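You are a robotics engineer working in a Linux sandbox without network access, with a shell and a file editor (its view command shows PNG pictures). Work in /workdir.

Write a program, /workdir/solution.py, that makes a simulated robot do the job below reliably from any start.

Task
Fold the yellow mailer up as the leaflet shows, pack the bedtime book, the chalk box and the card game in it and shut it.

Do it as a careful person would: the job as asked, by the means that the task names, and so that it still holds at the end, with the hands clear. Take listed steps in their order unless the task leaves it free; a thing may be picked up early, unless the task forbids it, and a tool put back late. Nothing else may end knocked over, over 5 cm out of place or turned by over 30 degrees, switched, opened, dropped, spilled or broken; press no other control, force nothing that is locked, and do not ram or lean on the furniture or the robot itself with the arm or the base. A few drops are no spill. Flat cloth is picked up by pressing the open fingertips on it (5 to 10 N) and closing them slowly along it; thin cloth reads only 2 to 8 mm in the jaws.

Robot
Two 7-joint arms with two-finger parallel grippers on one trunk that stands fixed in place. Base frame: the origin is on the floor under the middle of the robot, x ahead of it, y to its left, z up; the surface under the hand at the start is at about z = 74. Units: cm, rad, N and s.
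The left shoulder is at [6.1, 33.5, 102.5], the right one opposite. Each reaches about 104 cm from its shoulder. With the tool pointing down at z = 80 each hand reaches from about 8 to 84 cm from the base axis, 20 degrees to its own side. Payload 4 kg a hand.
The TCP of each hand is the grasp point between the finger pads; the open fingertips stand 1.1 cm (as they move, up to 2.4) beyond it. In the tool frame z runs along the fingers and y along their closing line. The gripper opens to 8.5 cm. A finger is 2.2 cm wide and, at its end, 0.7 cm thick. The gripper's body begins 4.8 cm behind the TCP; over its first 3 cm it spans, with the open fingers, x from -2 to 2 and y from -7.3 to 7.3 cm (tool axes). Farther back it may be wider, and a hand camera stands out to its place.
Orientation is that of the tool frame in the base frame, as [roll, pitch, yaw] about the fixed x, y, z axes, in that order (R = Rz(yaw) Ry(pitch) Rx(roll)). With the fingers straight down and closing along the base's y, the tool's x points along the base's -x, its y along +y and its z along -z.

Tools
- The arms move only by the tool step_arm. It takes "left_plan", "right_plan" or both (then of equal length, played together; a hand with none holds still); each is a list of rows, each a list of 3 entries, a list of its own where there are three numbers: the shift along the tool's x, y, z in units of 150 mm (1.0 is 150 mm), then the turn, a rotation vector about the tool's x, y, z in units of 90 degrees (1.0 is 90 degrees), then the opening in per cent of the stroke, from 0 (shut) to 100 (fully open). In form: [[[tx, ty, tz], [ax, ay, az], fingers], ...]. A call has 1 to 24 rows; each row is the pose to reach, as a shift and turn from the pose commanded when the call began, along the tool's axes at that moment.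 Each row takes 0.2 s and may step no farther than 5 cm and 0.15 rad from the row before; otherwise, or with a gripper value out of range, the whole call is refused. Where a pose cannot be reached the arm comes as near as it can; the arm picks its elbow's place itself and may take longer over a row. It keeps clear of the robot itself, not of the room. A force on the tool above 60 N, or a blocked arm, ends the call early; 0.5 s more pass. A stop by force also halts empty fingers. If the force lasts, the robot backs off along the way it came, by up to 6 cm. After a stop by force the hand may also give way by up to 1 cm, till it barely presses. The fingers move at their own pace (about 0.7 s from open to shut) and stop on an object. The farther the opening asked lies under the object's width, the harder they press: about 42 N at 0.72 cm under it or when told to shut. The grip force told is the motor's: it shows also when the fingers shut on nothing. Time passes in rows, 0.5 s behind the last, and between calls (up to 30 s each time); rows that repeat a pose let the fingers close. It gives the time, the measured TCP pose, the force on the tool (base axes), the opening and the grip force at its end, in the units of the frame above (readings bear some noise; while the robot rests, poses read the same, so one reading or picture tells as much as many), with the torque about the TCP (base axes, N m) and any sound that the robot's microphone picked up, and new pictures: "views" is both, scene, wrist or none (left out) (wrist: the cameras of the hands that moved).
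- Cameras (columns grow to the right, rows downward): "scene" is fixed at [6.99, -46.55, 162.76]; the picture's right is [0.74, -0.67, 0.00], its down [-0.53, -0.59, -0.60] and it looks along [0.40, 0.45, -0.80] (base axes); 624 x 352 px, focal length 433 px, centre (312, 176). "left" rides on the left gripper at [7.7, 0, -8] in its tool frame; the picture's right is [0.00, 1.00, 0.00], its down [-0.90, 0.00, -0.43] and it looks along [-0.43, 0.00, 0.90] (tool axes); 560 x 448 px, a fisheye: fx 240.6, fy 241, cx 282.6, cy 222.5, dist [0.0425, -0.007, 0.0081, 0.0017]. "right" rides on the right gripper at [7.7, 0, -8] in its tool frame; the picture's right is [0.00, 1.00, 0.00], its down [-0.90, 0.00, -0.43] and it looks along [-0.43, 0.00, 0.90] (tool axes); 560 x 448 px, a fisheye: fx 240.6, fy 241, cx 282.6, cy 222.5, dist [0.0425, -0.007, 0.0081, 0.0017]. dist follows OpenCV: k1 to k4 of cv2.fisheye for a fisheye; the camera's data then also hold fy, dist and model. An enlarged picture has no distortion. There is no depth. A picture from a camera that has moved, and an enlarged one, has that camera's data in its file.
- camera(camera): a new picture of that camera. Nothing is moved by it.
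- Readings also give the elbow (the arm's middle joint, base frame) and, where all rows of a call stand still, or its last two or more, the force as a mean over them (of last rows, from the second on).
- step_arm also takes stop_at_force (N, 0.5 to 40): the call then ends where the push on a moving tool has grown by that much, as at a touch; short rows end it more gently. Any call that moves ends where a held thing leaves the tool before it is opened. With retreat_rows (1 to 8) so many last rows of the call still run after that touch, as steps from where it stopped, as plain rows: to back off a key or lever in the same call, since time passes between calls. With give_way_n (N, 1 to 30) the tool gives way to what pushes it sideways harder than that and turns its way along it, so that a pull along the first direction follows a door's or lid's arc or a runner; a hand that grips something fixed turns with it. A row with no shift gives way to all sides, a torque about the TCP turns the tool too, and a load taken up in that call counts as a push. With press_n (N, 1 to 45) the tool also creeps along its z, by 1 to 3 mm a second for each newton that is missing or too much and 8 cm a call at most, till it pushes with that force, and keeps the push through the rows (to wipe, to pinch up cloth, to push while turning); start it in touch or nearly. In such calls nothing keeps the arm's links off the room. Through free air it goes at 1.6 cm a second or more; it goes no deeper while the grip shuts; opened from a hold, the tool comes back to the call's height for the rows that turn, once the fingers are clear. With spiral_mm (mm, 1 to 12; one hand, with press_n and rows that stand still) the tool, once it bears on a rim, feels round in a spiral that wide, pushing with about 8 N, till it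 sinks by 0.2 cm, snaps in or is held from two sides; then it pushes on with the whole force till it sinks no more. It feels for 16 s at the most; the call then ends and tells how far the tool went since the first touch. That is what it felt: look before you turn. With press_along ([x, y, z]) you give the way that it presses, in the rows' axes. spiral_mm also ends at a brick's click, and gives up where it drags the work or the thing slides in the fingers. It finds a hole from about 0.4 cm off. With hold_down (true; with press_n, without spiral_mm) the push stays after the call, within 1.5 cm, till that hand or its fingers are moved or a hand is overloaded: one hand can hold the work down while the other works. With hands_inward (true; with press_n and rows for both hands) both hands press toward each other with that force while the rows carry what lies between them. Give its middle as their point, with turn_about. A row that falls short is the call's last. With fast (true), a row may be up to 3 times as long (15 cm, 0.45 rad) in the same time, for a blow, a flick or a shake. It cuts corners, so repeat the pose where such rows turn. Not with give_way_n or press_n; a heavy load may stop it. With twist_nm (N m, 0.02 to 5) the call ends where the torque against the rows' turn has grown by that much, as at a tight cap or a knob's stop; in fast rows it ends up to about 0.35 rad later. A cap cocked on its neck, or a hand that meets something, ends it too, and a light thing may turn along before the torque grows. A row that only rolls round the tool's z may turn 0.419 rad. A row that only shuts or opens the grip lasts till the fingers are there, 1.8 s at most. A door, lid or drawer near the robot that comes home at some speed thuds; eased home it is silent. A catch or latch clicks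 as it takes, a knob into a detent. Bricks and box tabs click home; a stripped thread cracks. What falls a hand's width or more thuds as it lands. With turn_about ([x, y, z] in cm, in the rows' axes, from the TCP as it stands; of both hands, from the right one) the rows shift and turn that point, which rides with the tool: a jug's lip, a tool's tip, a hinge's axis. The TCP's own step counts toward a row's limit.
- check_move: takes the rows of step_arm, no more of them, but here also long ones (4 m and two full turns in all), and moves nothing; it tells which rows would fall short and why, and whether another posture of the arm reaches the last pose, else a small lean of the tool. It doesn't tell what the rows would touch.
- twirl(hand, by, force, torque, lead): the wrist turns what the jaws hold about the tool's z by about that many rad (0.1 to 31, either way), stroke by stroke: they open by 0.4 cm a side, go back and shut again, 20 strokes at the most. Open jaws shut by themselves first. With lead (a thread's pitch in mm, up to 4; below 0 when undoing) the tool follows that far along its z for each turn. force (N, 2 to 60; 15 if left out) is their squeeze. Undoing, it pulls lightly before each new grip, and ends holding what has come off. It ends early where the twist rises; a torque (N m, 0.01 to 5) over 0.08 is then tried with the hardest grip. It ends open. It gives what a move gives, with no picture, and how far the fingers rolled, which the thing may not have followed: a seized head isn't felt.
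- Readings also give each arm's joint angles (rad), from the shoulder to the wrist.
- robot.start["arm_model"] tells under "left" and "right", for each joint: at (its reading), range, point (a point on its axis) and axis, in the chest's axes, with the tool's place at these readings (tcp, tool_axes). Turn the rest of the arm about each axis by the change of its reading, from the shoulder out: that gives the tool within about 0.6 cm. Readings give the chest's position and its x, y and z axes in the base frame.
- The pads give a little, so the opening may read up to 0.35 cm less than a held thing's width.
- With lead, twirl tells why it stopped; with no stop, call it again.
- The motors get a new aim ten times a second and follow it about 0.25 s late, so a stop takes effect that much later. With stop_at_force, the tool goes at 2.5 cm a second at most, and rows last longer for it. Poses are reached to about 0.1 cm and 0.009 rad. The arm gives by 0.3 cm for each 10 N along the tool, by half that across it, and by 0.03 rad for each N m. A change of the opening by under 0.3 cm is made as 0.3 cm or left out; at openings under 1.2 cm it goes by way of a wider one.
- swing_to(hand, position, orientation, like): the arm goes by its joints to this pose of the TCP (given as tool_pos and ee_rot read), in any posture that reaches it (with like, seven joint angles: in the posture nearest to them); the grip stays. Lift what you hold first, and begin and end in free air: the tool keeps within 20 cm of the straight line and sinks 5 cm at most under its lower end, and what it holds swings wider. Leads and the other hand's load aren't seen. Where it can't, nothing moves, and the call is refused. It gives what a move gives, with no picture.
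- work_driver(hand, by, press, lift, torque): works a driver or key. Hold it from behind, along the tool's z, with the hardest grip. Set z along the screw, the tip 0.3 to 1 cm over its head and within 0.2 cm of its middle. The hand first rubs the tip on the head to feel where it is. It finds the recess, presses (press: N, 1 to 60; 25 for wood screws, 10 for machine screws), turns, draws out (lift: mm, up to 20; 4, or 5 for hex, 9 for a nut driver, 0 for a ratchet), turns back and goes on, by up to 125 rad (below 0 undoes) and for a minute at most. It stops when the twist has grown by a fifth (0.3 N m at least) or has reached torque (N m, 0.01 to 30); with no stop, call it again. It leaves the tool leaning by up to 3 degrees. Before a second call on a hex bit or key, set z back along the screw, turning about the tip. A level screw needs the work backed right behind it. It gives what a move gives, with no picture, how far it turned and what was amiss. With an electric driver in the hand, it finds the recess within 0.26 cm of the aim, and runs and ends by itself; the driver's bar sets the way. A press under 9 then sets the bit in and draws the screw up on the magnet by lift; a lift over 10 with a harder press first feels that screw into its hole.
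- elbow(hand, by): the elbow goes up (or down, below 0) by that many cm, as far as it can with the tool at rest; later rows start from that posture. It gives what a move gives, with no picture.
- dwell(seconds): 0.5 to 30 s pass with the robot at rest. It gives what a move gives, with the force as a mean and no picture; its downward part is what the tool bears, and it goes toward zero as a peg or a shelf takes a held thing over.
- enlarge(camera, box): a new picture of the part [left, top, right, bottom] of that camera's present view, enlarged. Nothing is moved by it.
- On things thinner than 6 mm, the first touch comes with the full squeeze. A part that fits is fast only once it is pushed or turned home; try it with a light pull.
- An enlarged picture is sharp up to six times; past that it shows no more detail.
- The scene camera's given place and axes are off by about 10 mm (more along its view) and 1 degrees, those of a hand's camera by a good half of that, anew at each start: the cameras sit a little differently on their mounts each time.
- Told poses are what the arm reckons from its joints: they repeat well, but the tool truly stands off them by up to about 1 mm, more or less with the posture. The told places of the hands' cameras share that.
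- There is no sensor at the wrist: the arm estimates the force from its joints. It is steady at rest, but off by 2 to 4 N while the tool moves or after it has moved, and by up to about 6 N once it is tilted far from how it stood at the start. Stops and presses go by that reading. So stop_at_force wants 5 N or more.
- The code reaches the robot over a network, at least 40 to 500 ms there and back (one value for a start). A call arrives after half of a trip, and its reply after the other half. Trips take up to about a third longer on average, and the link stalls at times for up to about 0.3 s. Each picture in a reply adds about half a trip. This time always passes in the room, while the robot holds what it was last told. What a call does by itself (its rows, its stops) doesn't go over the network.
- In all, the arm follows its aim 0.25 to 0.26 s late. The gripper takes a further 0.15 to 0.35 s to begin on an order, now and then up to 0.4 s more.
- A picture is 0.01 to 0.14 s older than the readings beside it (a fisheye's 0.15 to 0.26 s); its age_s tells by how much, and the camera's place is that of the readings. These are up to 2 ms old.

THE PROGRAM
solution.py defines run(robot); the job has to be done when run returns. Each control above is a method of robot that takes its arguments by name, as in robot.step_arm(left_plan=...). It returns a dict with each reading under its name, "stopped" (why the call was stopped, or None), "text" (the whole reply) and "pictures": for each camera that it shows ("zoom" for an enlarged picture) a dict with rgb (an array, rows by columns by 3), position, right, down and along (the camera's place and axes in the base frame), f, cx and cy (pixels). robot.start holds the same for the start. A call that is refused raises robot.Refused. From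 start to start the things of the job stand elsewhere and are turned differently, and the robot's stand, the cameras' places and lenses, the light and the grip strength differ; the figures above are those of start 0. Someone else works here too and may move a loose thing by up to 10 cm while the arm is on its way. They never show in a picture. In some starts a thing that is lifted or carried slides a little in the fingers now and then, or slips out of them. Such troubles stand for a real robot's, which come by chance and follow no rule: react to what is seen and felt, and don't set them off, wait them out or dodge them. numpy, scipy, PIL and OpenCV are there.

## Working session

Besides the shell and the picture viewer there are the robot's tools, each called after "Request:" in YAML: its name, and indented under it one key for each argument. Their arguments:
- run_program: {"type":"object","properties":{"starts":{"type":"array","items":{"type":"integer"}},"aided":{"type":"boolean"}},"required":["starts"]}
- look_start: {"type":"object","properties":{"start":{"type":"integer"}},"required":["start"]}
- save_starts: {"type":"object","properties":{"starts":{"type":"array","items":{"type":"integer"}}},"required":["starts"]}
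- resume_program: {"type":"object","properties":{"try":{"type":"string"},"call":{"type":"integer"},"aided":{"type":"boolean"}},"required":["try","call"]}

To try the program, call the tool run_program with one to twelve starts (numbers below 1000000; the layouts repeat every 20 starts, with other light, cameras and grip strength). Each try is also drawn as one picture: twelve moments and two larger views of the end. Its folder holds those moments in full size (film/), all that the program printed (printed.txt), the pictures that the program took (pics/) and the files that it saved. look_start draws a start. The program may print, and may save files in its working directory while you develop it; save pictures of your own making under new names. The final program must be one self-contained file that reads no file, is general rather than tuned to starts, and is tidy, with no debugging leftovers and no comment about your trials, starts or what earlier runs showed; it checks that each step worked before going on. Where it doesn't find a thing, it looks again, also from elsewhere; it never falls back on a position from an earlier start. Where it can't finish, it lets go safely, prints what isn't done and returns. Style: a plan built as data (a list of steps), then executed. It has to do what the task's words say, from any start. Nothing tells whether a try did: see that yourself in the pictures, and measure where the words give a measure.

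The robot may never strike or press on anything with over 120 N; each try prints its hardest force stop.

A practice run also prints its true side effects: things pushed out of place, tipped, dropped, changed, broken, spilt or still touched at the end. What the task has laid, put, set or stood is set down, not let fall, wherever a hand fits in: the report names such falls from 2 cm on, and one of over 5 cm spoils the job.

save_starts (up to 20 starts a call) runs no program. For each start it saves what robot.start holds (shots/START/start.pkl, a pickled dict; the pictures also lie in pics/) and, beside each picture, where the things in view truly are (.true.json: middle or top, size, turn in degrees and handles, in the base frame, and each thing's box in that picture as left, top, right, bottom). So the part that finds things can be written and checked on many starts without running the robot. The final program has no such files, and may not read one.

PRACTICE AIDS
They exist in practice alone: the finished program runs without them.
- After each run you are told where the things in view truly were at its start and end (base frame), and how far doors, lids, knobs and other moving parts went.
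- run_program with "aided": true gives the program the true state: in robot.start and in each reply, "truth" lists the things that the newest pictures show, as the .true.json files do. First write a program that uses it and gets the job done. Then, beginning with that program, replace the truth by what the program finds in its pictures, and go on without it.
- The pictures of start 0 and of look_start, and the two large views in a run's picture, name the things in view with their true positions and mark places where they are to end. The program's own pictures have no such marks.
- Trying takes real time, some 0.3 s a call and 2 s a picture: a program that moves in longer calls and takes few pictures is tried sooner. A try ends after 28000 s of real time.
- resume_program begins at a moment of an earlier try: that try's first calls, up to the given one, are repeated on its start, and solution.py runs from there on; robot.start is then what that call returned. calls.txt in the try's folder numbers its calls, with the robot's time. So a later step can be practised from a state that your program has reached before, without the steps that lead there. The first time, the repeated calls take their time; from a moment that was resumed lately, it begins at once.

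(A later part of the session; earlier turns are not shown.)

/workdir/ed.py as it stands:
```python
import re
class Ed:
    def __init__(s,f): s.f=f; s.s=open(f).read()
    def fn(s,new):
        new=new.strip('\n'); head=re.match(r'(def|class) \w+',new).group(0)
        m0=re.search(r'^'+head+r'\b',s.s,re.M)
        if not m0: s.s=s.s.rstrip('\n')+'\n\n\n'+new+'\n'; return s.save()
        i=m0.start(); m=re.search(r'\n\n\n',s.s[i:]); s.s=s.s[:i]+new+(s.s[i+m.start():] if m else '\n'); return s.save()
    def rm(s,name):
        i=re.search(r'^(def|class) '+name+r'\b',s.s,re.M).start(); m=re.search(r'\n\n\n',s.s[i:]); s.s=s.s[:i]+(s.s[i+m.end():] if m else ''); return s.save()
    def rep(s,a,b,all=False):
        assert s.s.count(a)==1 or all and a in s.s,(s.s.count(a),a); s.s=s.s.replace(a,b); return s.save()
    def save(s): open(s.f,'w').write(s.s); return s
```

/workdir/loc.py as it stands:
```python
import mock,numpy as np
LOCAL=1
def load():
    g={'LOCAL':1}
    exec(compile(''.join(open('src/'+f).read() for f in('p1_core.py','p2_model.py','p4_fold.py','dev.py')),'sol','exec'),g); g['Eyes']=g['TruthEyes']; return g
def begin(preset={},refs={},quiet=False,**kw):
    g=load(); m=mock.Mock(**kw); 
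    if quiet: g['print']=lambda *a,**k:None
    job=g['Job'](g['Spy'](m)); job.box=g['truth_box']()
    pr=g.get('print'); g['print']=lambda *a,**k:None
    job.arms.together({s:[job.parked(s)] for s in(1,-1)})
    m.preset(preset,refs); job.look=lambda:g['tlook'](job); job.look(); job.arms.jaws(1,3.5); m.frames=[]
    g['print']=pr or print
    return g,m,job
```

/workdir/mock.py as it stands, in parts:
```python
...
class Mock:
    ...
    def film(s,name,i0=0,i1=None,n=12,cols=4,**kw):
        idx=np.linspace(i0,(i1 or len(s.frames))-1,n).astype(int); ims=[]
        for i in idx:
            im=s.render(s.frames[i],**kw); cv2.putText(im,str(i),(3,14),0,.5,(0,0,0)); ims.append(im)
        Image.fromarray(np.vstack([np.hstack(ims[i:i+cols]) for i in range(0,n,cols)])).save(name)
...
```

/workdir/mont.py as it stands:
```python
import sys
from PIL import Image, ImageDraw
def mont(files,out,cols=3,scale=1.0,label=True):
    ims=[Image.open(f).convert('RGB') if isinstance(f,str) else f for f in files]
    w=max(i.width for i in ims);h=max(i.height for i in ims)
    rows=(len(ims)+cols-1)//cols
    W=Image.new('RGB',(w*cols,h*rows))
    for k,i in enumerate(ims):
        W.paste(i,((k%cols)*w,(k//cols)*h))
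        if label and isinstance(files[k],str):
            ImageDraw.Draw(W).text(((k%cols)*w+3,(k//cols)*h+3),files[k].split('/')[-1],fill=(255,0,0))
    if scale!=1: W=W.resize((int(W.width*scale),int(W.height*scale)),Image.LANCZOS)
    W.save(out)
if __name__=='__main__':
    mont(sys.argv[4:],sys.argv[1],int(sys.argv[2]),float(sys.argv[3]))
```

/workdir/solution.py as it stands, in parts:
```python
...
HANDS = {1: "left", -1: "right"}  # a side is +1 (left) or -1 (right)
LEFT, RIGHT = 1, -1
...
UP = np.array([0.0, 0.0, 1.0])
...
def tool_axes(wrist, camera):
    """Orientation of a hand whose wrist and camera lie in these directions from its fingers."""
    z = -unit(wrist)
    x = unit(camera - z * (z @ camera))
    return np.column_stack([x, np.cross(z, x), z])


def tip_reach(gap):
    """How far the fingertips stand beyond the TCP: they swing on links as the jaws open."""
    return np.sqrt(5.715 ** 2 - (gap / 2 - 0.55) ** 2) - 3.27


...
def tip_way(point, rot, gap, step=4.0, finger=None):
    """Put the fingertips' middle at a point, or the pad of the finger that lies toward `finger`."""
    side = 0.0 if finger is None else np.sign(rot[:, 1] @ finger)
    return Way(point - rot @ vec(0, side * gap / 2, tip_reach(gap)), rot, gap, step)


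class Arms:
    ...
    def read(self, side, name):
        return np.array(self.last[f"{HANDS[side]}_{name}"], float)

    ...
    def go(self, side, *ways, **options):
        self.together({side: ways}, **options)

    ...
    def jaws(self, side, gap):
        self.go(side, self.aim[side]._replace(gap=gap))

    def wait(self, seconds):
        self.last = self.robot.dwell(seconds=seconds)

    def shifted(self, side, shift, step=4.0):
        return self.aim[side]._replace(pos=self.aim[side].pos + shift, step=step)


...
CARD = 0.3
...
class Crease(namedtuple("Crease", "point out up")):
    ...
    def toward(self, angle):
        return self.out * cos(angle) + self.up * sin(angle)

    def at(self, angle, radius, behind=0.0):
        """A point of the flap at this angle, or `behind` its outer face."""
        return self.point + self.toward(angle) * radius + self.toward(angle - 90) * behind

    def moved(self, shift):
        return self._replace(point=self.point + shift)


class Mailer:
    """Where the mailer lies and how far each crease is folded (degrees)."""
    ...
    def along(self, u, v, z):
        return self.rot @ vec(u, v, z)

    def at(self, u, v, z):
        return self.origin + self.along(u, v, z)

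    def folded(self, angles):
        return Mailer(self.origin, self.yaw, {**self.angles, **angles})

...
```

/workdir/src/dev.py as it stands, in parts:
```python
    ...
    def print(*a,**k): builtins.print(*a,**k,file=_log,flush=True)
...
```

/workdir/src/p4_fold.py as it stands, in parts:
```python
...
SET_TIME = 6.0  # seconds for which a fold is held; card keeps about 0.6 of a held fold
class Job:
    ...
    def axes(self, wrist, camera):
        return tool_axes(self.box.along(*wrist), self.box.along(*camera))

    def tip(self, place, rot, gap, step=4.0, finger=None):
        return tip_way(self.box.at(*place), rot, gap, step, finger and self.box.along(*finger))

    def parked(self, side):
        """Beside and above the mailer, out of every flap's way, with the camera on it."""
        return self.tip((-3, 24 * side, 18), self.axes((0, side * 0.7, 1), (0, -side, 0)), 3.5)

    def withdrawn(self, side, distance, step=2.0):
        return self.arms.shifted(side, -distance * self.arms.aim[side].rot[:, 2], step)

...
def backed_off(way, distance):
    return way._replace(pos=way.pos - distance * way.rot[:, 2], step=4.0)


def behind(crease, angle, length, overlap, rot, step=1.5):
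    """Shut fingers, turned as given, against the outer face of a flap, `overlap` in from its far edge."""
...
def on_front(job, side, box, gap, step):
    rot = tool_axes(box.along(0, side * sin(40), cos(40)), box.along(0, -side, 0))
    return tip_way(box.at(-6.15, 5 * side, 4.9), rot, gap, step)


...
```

```bash
cd /workdir && ./lg 1 170
```

```text
runs/029_start1/ 07:19:53
[1] lock_side:7 t240 R[-1 -1  5] g3.2 e127 (44.3 25.4 0.0 -2 t0) ri=60 ro=90 rfe=89 rt=99 rbe=89 lfe=89 f=89 lbe=84 b=86 rw=-10  
[2] lock_side:8 t244 R[-1  4  3] g0.9 e128 (44.3 25.3 0.0 -2 t0) ri=109 rt=71  
[3] lock_side:9 t246 R[-3  0 16] g0.9 e128 (44.3 25.3 0.0 -2 t0) ri=99 rt=80 ['heard: click, click'] 
[4] lock_side:10 t250 L[ 2 -1 -1] g0.3 e132 R[-3  0 16] g0.9 e128 (44.3 25.3 0.0 -2 t0)   
[5] lock_side:11 t252 R[0 1 1] g2.5 e128 (44.3 25.4 0.1 -2 t0)   
[6] lock_side:12 t255 R[-1  1 -1] g0.0 e131 (44.3 25.4 0.1 -2 t0)   
[7] lock_side:13 t257 R[-4 -2 15] g0.0 e130 (44.3 25.4 0.0 -2 t0)   
[8] lock_side:14 t262 R[-2 -1  0] g3.5 e141 (44.2 25.4 0.1 -2 t0)   
LOOK (44.2 25.4 -2.0) f=90 b=88 lfe=89 lbe=84 rfe=90 rbe=90 rw=-11 ro=90 rt=81 ri=98
[11] hold_front:3 t266 R[-1 -2  4] g4.0 e128 (44.2 25.4 0.1 -2 t0) ri=98  
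[12] hold_front:4 t267 R[0 0 3] g0.3 e128 (44.2 25.3 0.1 -2 t0)   
LOOK (44.2 25.3 -2.0) f=90 b=88 lfe=89 lbe=84 rfe=90 rbe=90 rw=-11 ro=90 rt=81 ri=98
[15] let_go:1 t270 L[ 0  2 -1] g4.0 e132 (44.2 25.2 0.1 -2 t0)   
[16] let_go:2 t273 L[ 1  2 -1] g3.5 e135 (44.2 25.2 0.1 -2 t0)   
LOOK (44.2 25.2 -2.0) f=90 b=88 lfe=89 lbe=84 rfe=90 rbe=90 rw=-11 ro=90 rt=81 ri=98
[19] roll_side:20 t276 L[ 0  2 -2] g0.0 e128 R[-1 -2  1] g0.3 e120 (44.2 25.0 1.6 -2 t9)   
[20] roll_side:21 t279 L[1 6 0] g0.0 e120 (44.2 24.9 1.5 -2 t8) li=8 lt=8 lo=6  
[21] roll_side:22 t280 R[-2 -3  2] g0.3 e128 (44.2 25.2 0.1 -2 t0) lo=24  
[22] roll_side:23 t284 L[0 1 0] g0.0 e139 (44.2 25.2 0.1 -2 t0) li=6 lo=90 b=88  
[23] roll_side:24 t287 L[ 1 -2  3] g3.9 e139 (44.3 25.1 0.0 -2 t0) lt=99 li=35 lbe=90  
LOOK (44.3 25.1 -2.0) f=90 b=88 lfe=90 lbe=90 lo=90 lt=99 li=35 rfe=90 rbe=90 rw=-11 ro=90 rt=81 ri=98
[26] lock_side:7 t291 L[0 2 0] g3.3 e138 (44.3 25.0 0.1 -3 t0) li=58  
[27] lock_side:8 t294 L[ 0 -4  8] g2.2 e138 (44.2 25.2 0.0 -2 t0) li=85 lt=82  
[28] lock_side:9 t297 L[-8 -4 36] g2.1 e138 (44.2 25.2 0.0 -2 t0) li=88 lt=80  
[29] lock_side:10 t300 L[-2  2 14] g1.0 e137 R[ 0 -1  3] g0.3 e128 (44.2 25.2 0.0 -2 t0) li=99 ['heard: click, click'] 
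[30] lock_side:11 t302 L[0 1 0] g2.5 e137 (44.2 25.2 0.1 -2 t0)   
[31] lock_side:12 t305 L[ 1 -1  0] g0.0 e140 (44.2 25.2 0.1 -2 t0)   
[32] lock_side:13 t308 L[-3  0 23] g0.0 e140 (44.2 25.2 0.0 -2 t0) lt=94 li=85  
[33] lock_side:14 t312 L[ 1  2 -1] g3.5 e133 (44.2 25.2 0.1 -2 t0)   
LOOK (44.2 25.2 -2.0) f=90 b=89 lfe=90 lbe=90 lo=90 lt=95 li=85 rfe=90 rbe=90 rw=-11 ro=90 rt=81 ri=98
[36] let_go:1 t315 R[ 0 -1 -1] g4.0 e128 (44.1 25.1 0.0 -2 t0)   
[37] let_go:2 t318 R[-2 -2 -1] g3.5 e141 (44.1 25.1 0.0 -2 t0)   
LOOK (44.1 25.1 -2.0) f=90 b=89 lfe=90 lbe=90 lo=90 lt=94 li=85 rfe=90 rbe=90 rw=-11 ro=90 rt=81 ri=98
```

```bash
cd /workdir && tail -3 runs/029_start1/calls.txt; ls runs/029_start1/ runs/029_start1/pics runs/029_start1/film | head -70 | tr '\n' ' '; python3 mont.py pics/a.png 2 1 $(ls runs/029_start1/pics/*.png | tail -2)
```

```text
122 317.7 s step_arm
123 318.1 s camera
124 318.5 s camera
runs/029_start1/: calls.txt film film.png log.txt pics printed.txt solution.py  runs/029_start1/film: 00_0s.png 01_24s.png 02_50s.png 03_72s.png 04_88s.png 05_111s.png 06_133s.png 07_161s.png 08_193s.png 09_240s.png 10_287s.png 11_319s.png  runs/029_start1/pics: 125_left.json 125_left.png 126_right.json 126_right.png 129_left.json 129_left.png 130_right.json 130_right.png 134_left.json 134_left.png 135_right.json 135_right.png 142_left.json 142_left.png 143_right.json 143_right.png 153_left.json 153_left.png 154_right.json 154_right.png 157_left.json 157_left.png 158_right.json 158_right.png 
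```

View /workdir/pics/a.png

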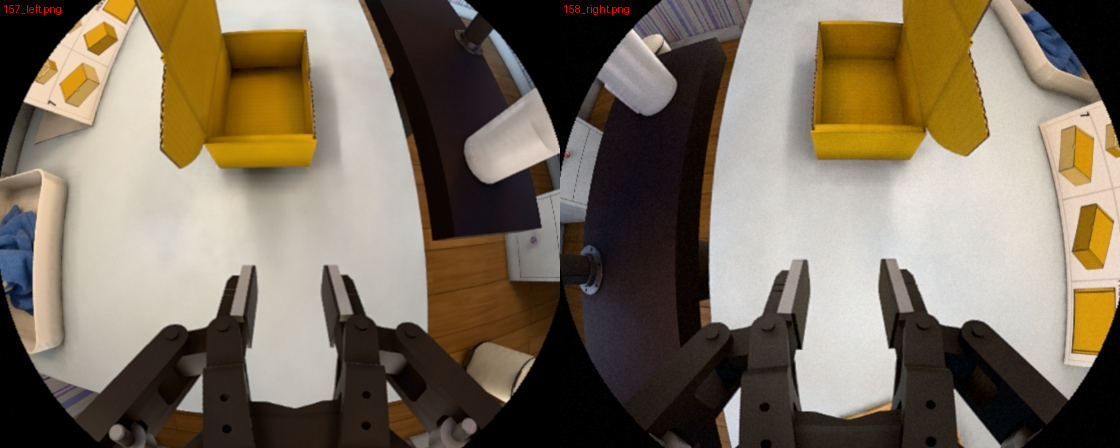

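```bash
cd /workdir
cat > src/p6_close.py <<'EOF'


# ---------------------------------------------------------------- shutting

def on_tuck(job, side, angle, gap, step=2.0):
    """The jaws round the side edge of the tuck flap, which is bent by this angle on the upright lid."""
    crease = job.box.folded({"back": 90, "lid": 0}).crease("tuck")
    outward, length = job.box.along(0, side, 0), crease.toward(angle)
    return tip_way(crease.at(angle, 3.2) + 5.6 * outward, tool_axes(outward + 0.4 * length, side * length), gap, step)


def hold_tuck(job, side, angle):
    around = on_tuck(job, side, angle, 5.0)
    job.arms.go(side, backed_off(around, 10), around)
    job.arms.jaws(side, 0)


def bend_tuck(job, side, fold, keep):
    job.arms.go(side, *[on_tuck(job, side, a, 0) for a in np.linspace(0, fold, 18)])
    job.arms.wait(SET_TIME)
    job.arms.go(side, *[on_tuck(job, side, a, 0) for a in np.linspace(fold, keep, 14)])


def free_tuck(job, side):
    job.arms.jaws(side, 2.5)
    job.arms.go(side, job.withdrawn(side, 10, 3.0))


def fold_wing(job, side, fold=163):
    arms = job.arms
    crease = job.box.folded({"back": 90, "lid": 0}).crease(f"{HANDS[side]} wing").moved(6.0 * UP)
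    rot = tool_axes(crease.out + 0.3 * UP, UP)

    def pushing(angle, step=1.5):
        touch = behind(crease, angle, 6.3, 1.5, rot)
        pad = touch.pos + rot[:, 2] * tip_reach(0)
        return tip_way(pad, rot, 6.5, step, crease.up)

    def pinching(angle, play=0.0, step=1.5):
        pad = crease.at(angle, 4.8, CARD / 2) + 0.3 * crease.out
        return tip_way(pad, rot, (pad - crease.point) @ crease.up + CARD / 2 + play, step, crease.up)

    first = pushing(-35, 2.5)
    arms.go(side, backed_off(first, 8), first)
    arms.go(side, *[pushing(a) for a in np.linspace(-35, 85, 11)],
            *[pinching(a, np.interp(a, (100, 135), (1.5, 0))) for a in np.linspace(100, fold, 10)])
    arms.wait(SET_TIME + 2)
    arms.go(side, *[pinching(a, np.interp(a, (100, 135), (1.5, 0))) for a in np.linspace(fold, 80, 10)])
    arms.go(side, job.withdrawn(side, 8, 3.0))


def lower_lid(job, fold=76):
    arms = job.arms
    crease = job.box.folded({"back": 90}).crease("lid")
    rot = job.axes((0, -0.7, 1), (0, 1, 0))

    def pushing(angle, step=1.5):
        return behind(crease, angle, 11.94, 2.5, rot, step)

    first = pushing(-15, 2.5)
    arms.go(RIGHT, first._replace(pos=first.pos + job.box.along(0, -16, 8), step=4.0), first._replace(pos=first.pos + 8 * UP, step=4.0), first)
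    arms.go(RIGHT, *[pushing(a) for a in np.linspace(-15, fold, 16)])
    arms.wait(SET_TIME)
    arms.go(RIGHT, *[pushing(a) for a in np.linspace(fold, 30, 7)], backed_off(pushing(30), 8), job.parked(RIGHT))


def back_up(job):
    rot = job.axes((0, 0, 1), (1, 0, 0))
    job.arms.go(LEFT, job.tip((9, 12, 20), rot, 6.0), job.tip((9, 0, 16), rot, 6.0), job.tip((9, 0, 4), rot, 6.0, 2.5), job.tip((7.1, 0, 4), rot, 6.0, 0.5))
    job.box = Mailer(job.box.at(-0.3, 0, 0), job.box.yaw, job.box.angles)


def tuck_in(job, fold=116):
    arms = job.arms

    def astride(lid, tuck, clear=0.0, step=0.6):
        box = job.box.folded({"back": 90, "lid": lid})
        crease = box.crease("tuck")
        on_lid, on_flap = crease.at(0, -4.3, CARD / 2), crease.at(tuck, 4.3, CARD / 2)
        away = crease.toward(tuck / 2 - 90)
        rot = tool_axes(away + box.along(0, -0.7, 0), box.along(0, 1, 0))
        return tip_way((on_lid + on_flap) / 2 + (0.63 + clear) * away + box.along(0, 0.9, 0), rot, np.linalg.norm(on_lid - on_flap), step)

    lid, tuck = job.box.angles["lid"], job.box.angles["tuck"]
    above = astride(lid, tuck, 5, 4.0)
    arms.go(RIGHT, backed_off(above, 10), above, astride(lid, tuck, 0, 1.0))
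    arms.go(RIGHT, *[astride(*pair) for pair in np.linspace((lid, tuck), (48, fold), 10)])
    arms.go(RIGHT, *[astride(a, fold - 0.25 * (a - 48)) for a in np.linspace(48, 64, 6)])
    arms.go(RIGHT, *[astride(*pair) for pair in np.linspace((64, fold - 4), (68, 70), 6)], *[astride(*pair) for pair in np.linspace((68, 70), (90, 5), 9)])
    arms.wait(SET_TIME / 2)
    arms.go(RIGHT, arms.shifted(RIGHT, 3 * UP, 1.0))


def press_lid(job):
    rot = job.axes((0, -0.7, 1), (0, 1, 0))
    job.arms.go(RIGHT, job.tip((-4.3, 0.9, 11), rot, 0))
    job.arms.go(RIGHT, job.tip((-4.3, 0.9, 7.3), rot, 0, 0.4))
    job.arms.wait(SET_TIME / 2)
    job.arms.go(RIGHT, job.tip((-4.3, 0.9, 11), rot, 0, 0.6), job.tip((-4.3, -4, 18), rot, 0), job.parked(RIGHT))
    job.arms.go(LEFT, job.arms.shifted(LEFT, job.box.along(2, 0, 0), 1.0), job.arms.shifted(LEFT, job.box.along(2, 0, 14)), job.parked(LEFT))
EOF
cat > build.sh <<'EOF'
#!/bin/sh
cat src/p[1-7]*.py src/dev.py $1 > solution.py; python3 -c "compile(open('solution.py').read(),'s','exec')"
EOF
sed -i "s/'p4_fold.py','dev.py'/'p4_fold.py','p6_close.py','dev.py'/" loc.py
cat > t2.py <<'EOF'
from loc import *
import sys
F={'front':90,'back':90}
for h in('left','right'): F.update({h+' '+n:90 for n in('front ear','back ear','outer','top','inner')})
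F['right wing']=-11
g,m,job=begin(F,dict.fromkeys(F,88)|{'right wing':-9},c=(44,26),yaw=0,items=True)
try:
    for f,*a in [('hold_front',1),('hold_tuck',-1,0),('bend_tuck',-1,130,60),('let_go',1),('fold_wing',1),('hold_tuck',1,60),('free_tuck',-1),('fold_wing',-1),('free_tuck',1),('lower_lid',),('back_up',),('tuck_in',),('press_lid',)]:
        g[f](job,*a); job.look()
except g['Failed'] as e: print('FAIL',e)
m.film('pics/m.png',n=20,az=215,el=25,dist=75,at=[0,0,12])
EOF
time python3 t2.py | sed 's/f=9. b=.. //; s/lfe=.* lbe=..//; s/lo=.* rbe=..//; s/ro=.*ri=..//' | cut -c1-230
```

```text
[5] hold_front:3 t7 L[0 0 0] g4.0 e132 (44.0 26.0 0.0 0 t0)   #13 Lb link/L top=0 
[6] hold_front:4 t8 L[0 2 5] g0.3 e132 (44.0 26.0 0.0 0 t0)   #16 La pad/front=8 Lb pad/front=7 L outer/L front ear=3 L outer/L back ear=4 Lb link/L top=11 
LOOK (44.0 26.0 0.1)   rw=-11 
[9] hold_tuck:2 t13 R[0 0 0] g5.0 e133 (44.0 26.0 0.0 0 t0)   #42  
[10] hold_tuck:2 t14 R[0 0 0] g5.0 e130 (44.0 26.0 0.0 0 t0)   #48 Lb link/L top=5 
[11] hold_tuck:3 t15 R[0 0 0] g0.3 e130 (44.0 26.0 0.0 0 t0)   #51 Ra pad/tuck=7 Rb pad/tuck=7 
LOOK (44.0 26.0 0.1)   rw=-11 
[14] bend_tuck:1 t19 R[-2  1  2] g0.3 e114 (44.1 25.7 0.0 0 t0) b=87 l=6 t=127  #71 Ra pad/tuck=16 Rb pad/tuck=18 L top/L back ear=3 
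[15] bend_tuck:2 t25 L[ 1 -1  4] g0.3 e132 R[-1  1  2] g0.3 e114 (44.1 25.8 0.0 0 t0)   #72 Ra pad/tuck=8 Rb pad/tuck=8 Lb link/L top=3 
[16] bend_tuck:3 t28 R[ 0  1 -2] g0.3 e130 (44.1 25.7 0.0 0 t0) t=58  #88  
LOOK (44.1 25.7 -0.2) l=5 t=58   rw=-10 
[19] let_go:1 t29 L[0 0 0] g4.0 e132 (44.1 25.7 0.1 0 t0) l=4  #91  
[20] let_go:2 t31 L[0 0 0] g3.5 e136 (44.0 25.7 0.1 0 t0)   #101  
LOOK (44.0 25.7 -0.2) l=3 t=58   rw=-10 
[23] fold_wing:15 t34 L[0 0 0] g6.5 e114 (44.0 25.7 0.1 0 t0)   #112  
[24] fold_wing:16 t38 L[-1  5 -1] g1.7 e119 (43.7 25.3 0.1 0 t0) l=2 t=60 lw=160  #135 Ra pad/tuck=16 Rb pad/tuck=14 La step/L wing=2 back/R inner=0 La pad/L wing=5 L top/L back ear=1 Lb pad/lid=2 
[25] fold_wing:18 t46 L[ 0  4 -1] g1.7 e119 R[ 0 -4  0] g0.3 e130 (43.7 25.3 0.1 0 t0)   #136 Ra pad/tuck=7 Rb pad/tuck=7 
[26] fold_wing:19 t49 L[0 0 0] g6.3 e118 (43.6 25.6 0.1 0 t0) b=89 lw=96  #148 Lb pad/lid=5 Ra pad/tuck=13 Rb pad/tuck=16 
[27] fold_wing:20 t50 L[0 0 0] g6.3 e117 (43.6 25.6 0.1 0 t0)   #153 Ra pad/tuck=8 Rb pad/tuck=8 
LOOK (43.6 25.6 -0.3) t=61  lw=96  rw=-10 
[30] hold_tuck:2 t53 L[0 0 0] g5.0 e110 (43.6 25.6 0.1 0 t0) l=0  #168  {'left j7': 2.95}
[31] hold_tuck:3 t54 L[ 1 -1  4] g0.3 e109 (43.7 25.6 0.1 0 t0)   #171 La pad/tuck=7 Lb pad/tuck=8 R outer/R back ear=0 
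LOOK (43.7 25.6 -0.2) t=61  lw=96  rw=-10 
[34] free_tuck:1 t55 R[0 0 0] g2.5 e130 (43.6 25.6 0.0 0 t0)   #174 La pad/tuck=13 Lb pad/tuck=15 
[35] free_tuck:2 t56 R[0 0 0] g2.5 e133 (43.6 25.6 0.0 0 t0)   #180 La pad/tuck=16 R outer/R back ear=0 
LOOK (43.6 25.6 -0.4) t=61  lw=96  rw=-10 
[38] fold_wing:15 t60 R[0 0 0] g6.5 e123 (43.5 25.5 0.1 0 t0)   #202  
[39] fold_wing:16 t65 R[ 0 -4 -2] g1.7 e125 (43.3 26.0 0.0 0 t0) t=62 rw=160  #225 Rb step/R wing=2 back/L inner=0 back/R inner=0 Rb pad/R wing=7 Ra pad/lid=4 
[40] fold_wing:18 t73 L[0 3 3] g0.3 e109 R[ 0 -4 -2] g1.7 e125 (43.3 25.9 0.0 0 t0)   #226 La pad/tuck=8 Lb pad/tuck=9 Rb pad/R wing=3 
[41] fold_wing:19 t75 R[0 0 0] g6.3 e126 (43.3 25.6 0.0 0 t0) l=-2 rw=96  #238 La pad/tuck=14 Lb pad/tuck=15 
[42] fold_wing:20 t76 R[0 0 0] g6.3 e128 (43.3 25.6 0.1 0 t0)   #243  
LOOK (43.3 25.6 -0.7) f=89 b=89 l=-2 t=62  lw=95  rw=96 
[45] free_tuck:1 t77 L[0 0 0] g2.5 e109 (43.3 25.6 0.0 0 t0) l=1  #246  
[46] free_tuck:2 t78 L[0 0 0] g2.5 e108 (43.3 25.6 0.0 0 t0)   #252  
LOOK (43.3 25.6 -0.7) f=89 b=89 t=62  lw=95  rw=96 
[49] lower_lid:9 t81 R[0 0 0] g0.0 e128 (43.3 25.6 0.0 0 t0) lw=94  #267  
[50] lower_lid:10 t85 R[1 0 1] g-0.0 e132 (42.6 25.5 0.0 -1 t0) b=91 l=73  #285 Rb step/lid=1 back/L inner=1 back/R inner=1 Rb pad/lid=2 
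[51] lower_lid:11 t91 L[0 0 0] g2.5 e108 R[1 0 1] g-0.0 e132 (42.6 25.5 0.0 -1 t0)   #286  
[52] lower_lid:12 t94 R[0 0 0] g3.5 e141 (42.6 25.5 0.0 -1 t0) l=45  #303  
LOOK (42.6 25.5 -1.7) f=89 b=91 l=45 t=63  lw=94  rw=95 
[55] back_up:2 t100 L[0 0 0] g6.0 e137 (42.6 25.5 0.0 -1 t0)   #329  
[56] back_up:2 t101 L[1 0 0] g6.0 e135 (42.4 25.5 0.0 -1 t0)   #338 back/L inner=0 back/R inner=0 La pad/back=0 Lb pad/back=0 
LOOK (42.4 25.5 -1.7) f=89 b=91 l=45 t=63  lw=94  rw=95 
[59] tuck_in:13 t105 R[ -7 -19  66] g7.5 e131 (42.3 25.5 0.0 -1 t0) l=53  #354 L wrist/R cam=16 L wrist/Ra link=22 Lb link/lid=15 L plug/Ra pad=57 Lb link/back=20 La link/lid=15 
FAIL force 60
real	0m13.918s
user	0m13.901s
sys	0m0.102s
```

View /workdir/pics/m.png

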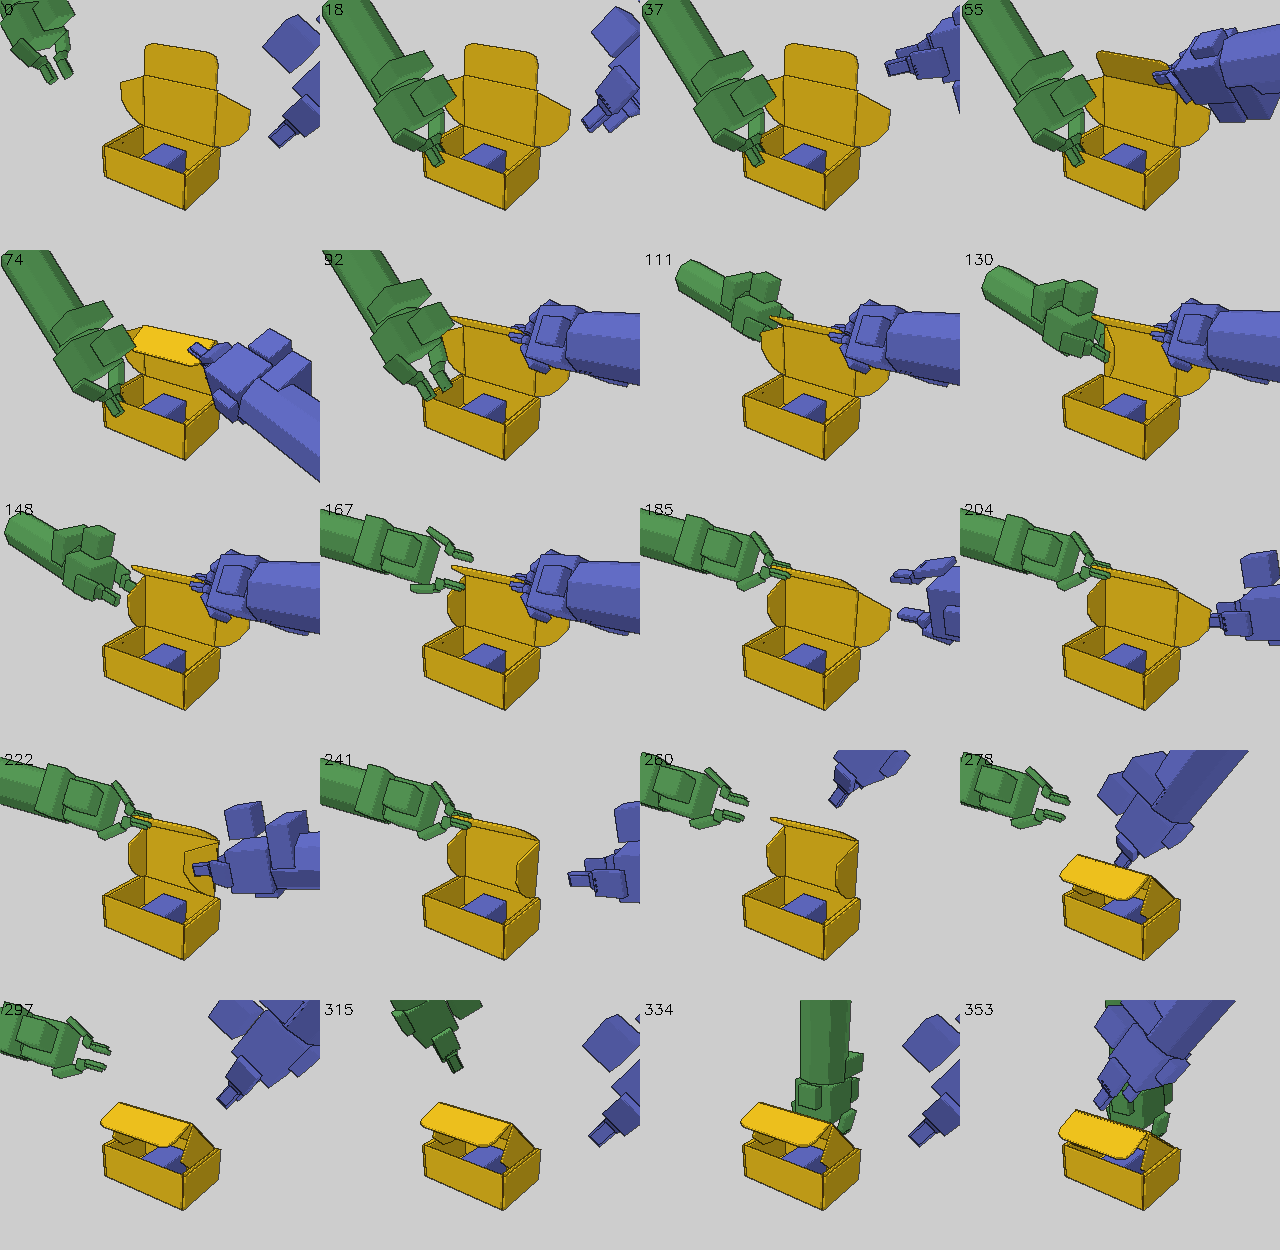

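```bash
cd /workdir && python3 - <<'EOF'
from ed import Ed
e=Ed('src/p4_fold.py'); e.rep('box.at(-6.15, 5 * side, 4.9)','box.at(-6.15, 3.5 * side, 4.9)')
e=Ed('src/p6_close.py')
e.fn('''
def back_up(job):
    rot = job.axes((0.42, -0.9, 1), (1, 0, 0))
    job.arms.go(RIGHT, job.tip((9, -14, 14), rot, 0), job.tip((9, 1, 12), rot, 0), job.tip((9, 1, 4), rot, 0, 2.5), job.tip((7.1, 1, 4), rot, 0, 0.5))
    job.box = Mailer(job.box.at(-0.3, 0, 0), job.box.yaw, job.box.angles)
''')
s=e.s; i=s.index('def tuck_in'); t=s[i:].replace('RIGHT','@@').replace('LEFT','RIGHT').replace('@@','LEFT').replace('(0, -0.7, 0), box.along(0, 1, 0)','(0, 0.7, 0), box.along(0, -1, 0)').replace('(0, -0.7, 1), (0, 1, 0)','(0, 0.7, 1), (0, -1, 0)').replace(' 0.9,',' -0.9,').replace('-4.3, -4, 18','-4.3, 4, 18')
e.s=s[:i]+t; e.save()
e=Ed('t2.py'); e.rep("130,60","130,40").rep("1,60)","1,40)").rep("n=20,az=215,el=25,dist=75,at=[0,0,12]","n=12,i0=len(m.frames)-95,i1=len(m.frames)-25,az=255,el=15,dist=55,at=[0,0,10]")
EOF
time python3 t2.py | sed 's/f=9. b=.. //; s/lfe=.* lbe=..//; s/lo=.* rbe=..//; s/ro=.*ri=..//' | cut -c1-230 | tail -22
```

```text
[46] free_tuck:2 t79 L[0 0 0] g2.5 e121 (42.0 25.7 0.0 0 t0) l=1  #253  
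LOOK (42.0 25.7 -0.8) t=59  lw=96  rw=96 
[49] lower_lid:9 t82 R[0 0 0] g0.0 e85 (42.0 25.7 0.0 0 t0) lw=95  #268  {'right UNREACHED': 26.1, 'right j2': 2.08, 'right j6': -2.04}
[50] lower_lid:10 t85 R[1 0 1] g-0.0 e77 (41.3 25.6 0.0 -2 t0) l=73 t=60  #286 Rb step/lid=1 back/L inner=1 back/R inner=1 Rb pad/lid=2 L outer/L back ear=0 R outer/R back ear=0 {'right UNREACHED': 26.1, 'right j6': -2.04, 'right 
[51] lower_lid:11 t91 L[0 0 0] g2.5 e121 R[1 0 1] g-0.0 e77 (41.3 25.6 0.0 -2 t0)   #287  
[52] lower_lid:12 t95 R[0 0 0] g3.5 e77 (41.3 25.6 0.0 -2 t0) l=45  #304  {'right UNREACHED': 24.7, 'right j2': 2.19, 'right j6': -2.04, 'right j4': 2.46}
LOOK (41.3 25.6 -2.3) l=45 t=61  lw=95  rw=95 
[55] back_up:2 t100 R[1 0 0] g-0.0 e85 (41.2 25.6 0.0 -2 t0)   #330 Ra pad/back=1 {'right UNREACHED': 24.2, 'right j2': 2.1, 'right j6': -1.95, 'right j7': 2.99}
LOOK (41.2 25.6 -2.3) l=45 t=61  lw=95  rw=95 
[58] tuck_in:13 t103 L[0 0 0] g7.6 e135 (41.2 25.6 0.0 -2 t0)   #348  
[59] tuck_in:14 t106 L[-3  0  1] g4.8 e136 (41.2 25.6 0.0 -2 t0) b=89 l=51 t=111  #360 La pad/tuck=3 Rb pad/back=3 
[60] tuck_in:15 t108 L[-2  0  1] g5.1 e129 (41.2 25.6 0.0 -2 t0) l=66 t=109 rw=94  #373 L outer/L back ear=0 R outer/R back ear=0 {'left j4': 2.53, 'left UNREACHED': 0.5}
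[61] tuck_in:16 t112 L[1 0 2] g8.5 e132 (41.0 25.5 0.0 -2 t0) f=87 b=91 l=89 t=90  #390 Ra pad/back=2 Lb pad/lid=7 front/tuck=1 L top/L front ear=6 R top/R front ear=6 back/L inner=1 back/R inner=1 {'left UNREACHED': 0.5, 'left j4
[62] tuck_in:17 t115 L[1 0 2] g8.5 e132 R[0 0 0] g0.0 e85 (41.0 25.5 0.0 -2 t0)   #391 Lb pad/lid=1 
[63] tuck_in:18 t116 L[0 0 0] g8.5 e134 (41.0 25.5 0.0 -2 t0)   #396  
LOOK (41.0 25.5 -2.1) f=87 b=91 l=89 t=90  lw=94  rw=94 
[66] press_lid:2 t116 L[0 0 0] g4.3 e134 (41.0 25.5 0.0 -2 t0)   #399  
[67] press_lid:3 t119 L[ 0  0 15] g-0.0 e132 (41.0 25.5 0.0 -2 t0) l=91  #411 Lb pad/lid=14 base/tuck=6 La pad/lid=1 
[68] press_lid:4 t122 L[ 0  0 15] g-0.0 e132 R[0 0 0] g0.0 e85 (41.0 25.5 0.0 -2 t0)   #412  
[69] press_lid:5 t125 L[0 0 0] g3.5 e132 (41.0 25.5 0.0 -2 t0)   #429 base/tuck=1 Lb pad/lid=3 
[70] press_lid:6 t129 R[0 0 0] g3.5 e101 (41.0 25.5 0.0 -2 t0)   #449  {'right j6': -2.02, 'right UNREACHED': 38.5, 'right j7': 3.05}
LOOK (41.0 25.5 -2.1) f=87 b=91 l=91 t=89  lw=94  rw=94 
real	0m21.847s
user	0m21.989s
sys	0m0.056s
```

View /workdir/pics/m.png

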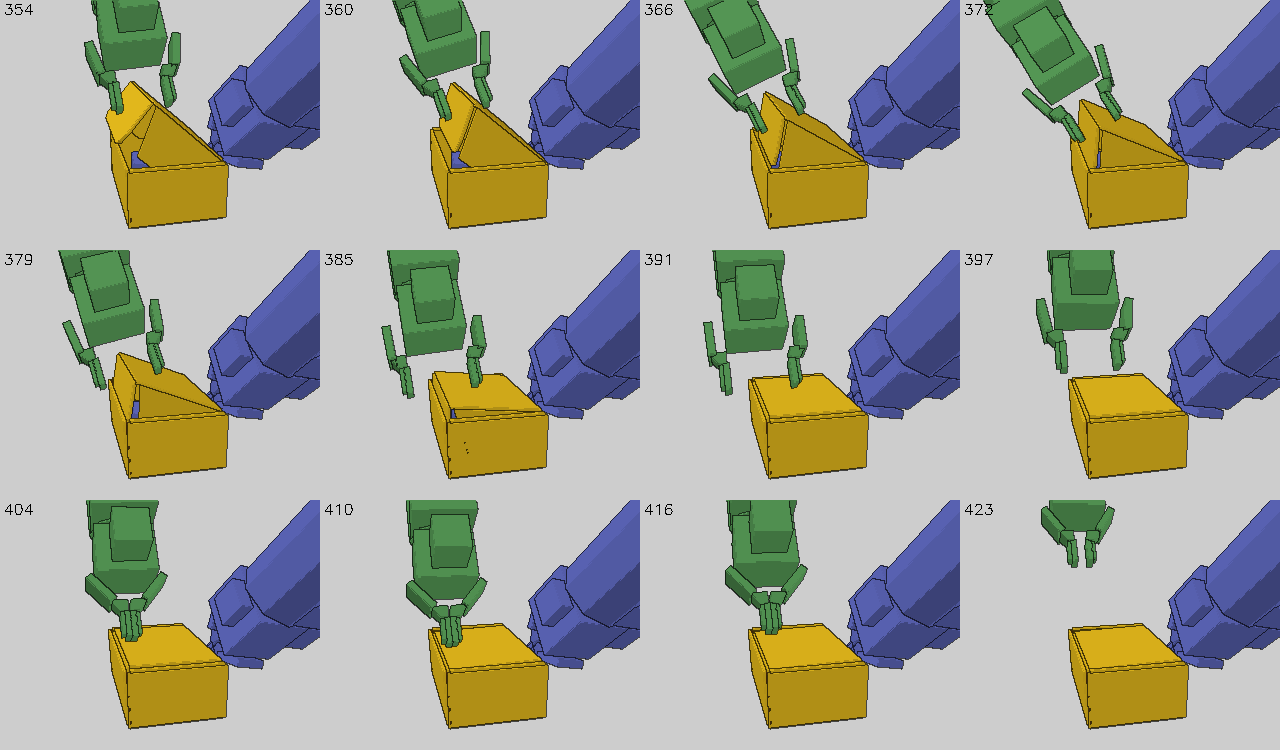

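```bash
cd /workdir && python3 t2.py | sed 's/f=9. b=.. //; s/lfe=.* lbe=..//; s/lo=.* rbe=..//; s/ro=.*ri=..//' | cut -c1-250 | head -32
```

```text
[5] hold_front:3 t7 L[0 0 0] g4.0 e132 (44.0 26.0 0.0 0 t0)   #13  
[6] hold_front:4 t8 L[0 0 0] g0.3 e132 (44.0 26.0 0.0 0 t0)   #16 La pad/front=6 Lb pad/front=6 
LOOK (44.0 26.0 0.0)   rw=-11 
[9] hold_tuck:2 t13 R[0 0 0] g5.0 e105 (44.0 26.0 0.0 0 t0)   #42  {'right j7': 3.0, 'right UNREACHED': 8.2}
[10] hold_tuck:2 t14 R[0 0 0] g5.0 e108 (44.0 26.0 0.0 0 t0)   #48  {'right UNREACHED': 8.4, 'right j7': 3.0}
[11] hold_tuck:3 t15 R[0 0 0] g0.3 e99 (44.0 26.0 0.0 0 t0)   #51 Ra pad/tuck=7 Rb pad/tuck=7 {'right UNREACHED': 6.2, 'right j7': 3.0}
LOOK (44.0 26.0 0.0)   rw=-11 
[14] bend_tuck:1 t19 R[-2  2  3] g0.3 e82 (44.1 25.9 0.1 0 t0) b=87 l=6 t=127  #71 Lb pad/front=9 Ra pad/tuck=15 Rb pad/tuck=17 L top/L back ear=2 R top/R back ear=2 {'right UNREACHED': 12.7, 'right j7': 3.0}
[15] bend_tuck:2 t25 L[ 1 -2  0] g0.3 e132 R[-1  2  2] g0.3 e82 (44.1 25.9 0.0 0 t0)   #72 Ra pad/tuck=8 Rb pad/tuck=8 
[16] bend_tuck:3 t28 R[ 1  1 -1] g0.3 e101 (44.0 25.9 0.1 0 t0) b=91 l=-2 t=41  #88 back/L inner=0 back/R inner=0 {'right UNREACHED': 12.7, 'right j7': 3.02, 'right j2': 2.1, 'right j6': -1.99}
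LOOK (44.0 25.9 -0.2) l=-2 t=41   rw=-10 
[19] let_go:1 t29 L[0 0 0] g4.0 e132 (43.9 25.7 0.1 0 t0)   #91  
[20] let_go:2 t32 L[0 0 0] g3.5 e136 (43.8 25.7 0.1 0 t0)   #102 Ra pad/tuck=17 Rb pad/tuck=19 
LOOK (43.8 25.7 -0.2) l=-2 t=41   rw=-10 
[23] fold_wing:15 t34 L[0 0 0] g6.5 e114 (43.8 25.7 0.1 0 t0)   #113  
[24] fold_wing:16 t38 L[-1  5 -2] g1.7 e119 (42.8 25.2 0.1 0 t1) b=88 t=45 lw=161  #136 Rb pad/tuck=14 La step/L wing=1 La pad/L wing=5 L top/L back ear=0 R top/R back ear=0 Lb pad/lid=3 
[25] fold_wing:18 t46 L[-1  4 -1] g1.7 e119 R[ 1 -4  1] g0.3 e101 (42.8 25.3 0.2 0 t1)   #137 Ra pad/tuck=8 Rb pad/tuck=8 
[26] fold_wing:19 t49 L[0 0 0] g6.3 e118 (42.5 25.6 0.1 0 t0) l=-4 lw=97  #149 Lb pad/lid=6 Ra pad/tuck=16 Rb pad/tuck=14 L outer/L back ear=0 
[27] fold_wing:20 t50 L[0 0 0] g6.3 e118 (42.4 25.6 0.1 0 t1) t=47  #154  
LOOK (42.4 25.6 -0.6) l=-5 t=47  lw=97  rw=-10 
[30] hold_tuck:2 t52 L[0 0 0] g5.0 e122 (42.2 25.6 0.1 0 t1)   #167  
[31] hold_tuck:3 t54 L[ 9 -2 21] g0.3 e122 (42.4 25.5 0.1 0 t0) b=91 l=-8  #170 back/L inner=1 back/R inner=1 La pad/tuck=9 Lb pad/tuck=21 
LOOK (42.4 25.5 0.2) l=-8 t=47  lw=97  rw=-10 
[34] free_tuck:1 t55 R[0 0 0] g2.5 e101 (42.2 25.6 0.0 0 t0) l=-6  #173 La pad/tuck=16 Lb pad/tuck=29 {'right j6': -1.98}
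[35] free_tuck:2 t56 R[0 0 0] g2.5 e120 (42.2 25.6 0.0 0 t0)   #179  {'right j6': -2.0}
LOOK (42.2 25.6 -0.7) l=-6 t=47  lw=97  rw=-10 
[38] fold_wing:15 t61 R[0 0 0] g6.5 e78 (42.2 25.6 0.0 0 t0)   #203 Lb pad/tuck=19 {'right UNREACHED': 22.8, 'right j6': -2.04, 'right j7': 3.05, 'right j2': 2.17}
[39] fold_wing:16 t65 R[ 1 -7 -1] g1.8 e78 (42.0 25.8 0.1 -1 t1) rw=160  #226 La pad/tuck=23 Lb pad/tuck=29 Rb step/R wing=1 Rb pad/R wing=6 Ra pad/lid=4 {'right UNREACHED': 22.9, 'right j2': 2.17, 'right j6': -2.04}
[40] fold_wing:18 t73 L[ 1  2 14] g0.3 e122 R[ 0 -5 -1] g1.7 e78 (41.9 25.8 0.1 -1 t0) t=45  #227 La pad/tuck=14 Lb pad/tuck=18 Rb pad/R wing=4 
[41] fold_wing:19 t76 R[0 0 0] g6.3 e78 (42.0 25.7 0.0 -1 t0) rw=96  #239 Ra pad/lid=9 La pad/tuck=25 Lb pad/tuck=30 {'right UNREACHED': 21.6, 'right j2': 2.17, 'right j6': -2.04}
[42] fold_wing:20 t77 R[0 0 0] g6.3 e78 (42.1 25.7 0.0 0 t0)   #244 La pad/tuck=12 Lb pad/tuck=17 {'right UNREACHED': 19.2, 'right j2': 2.17, 'right j6': -2.04}
LOOK (42.1 25.7 -0.8) l=-6 t=46  lw=96  rw=96 
```

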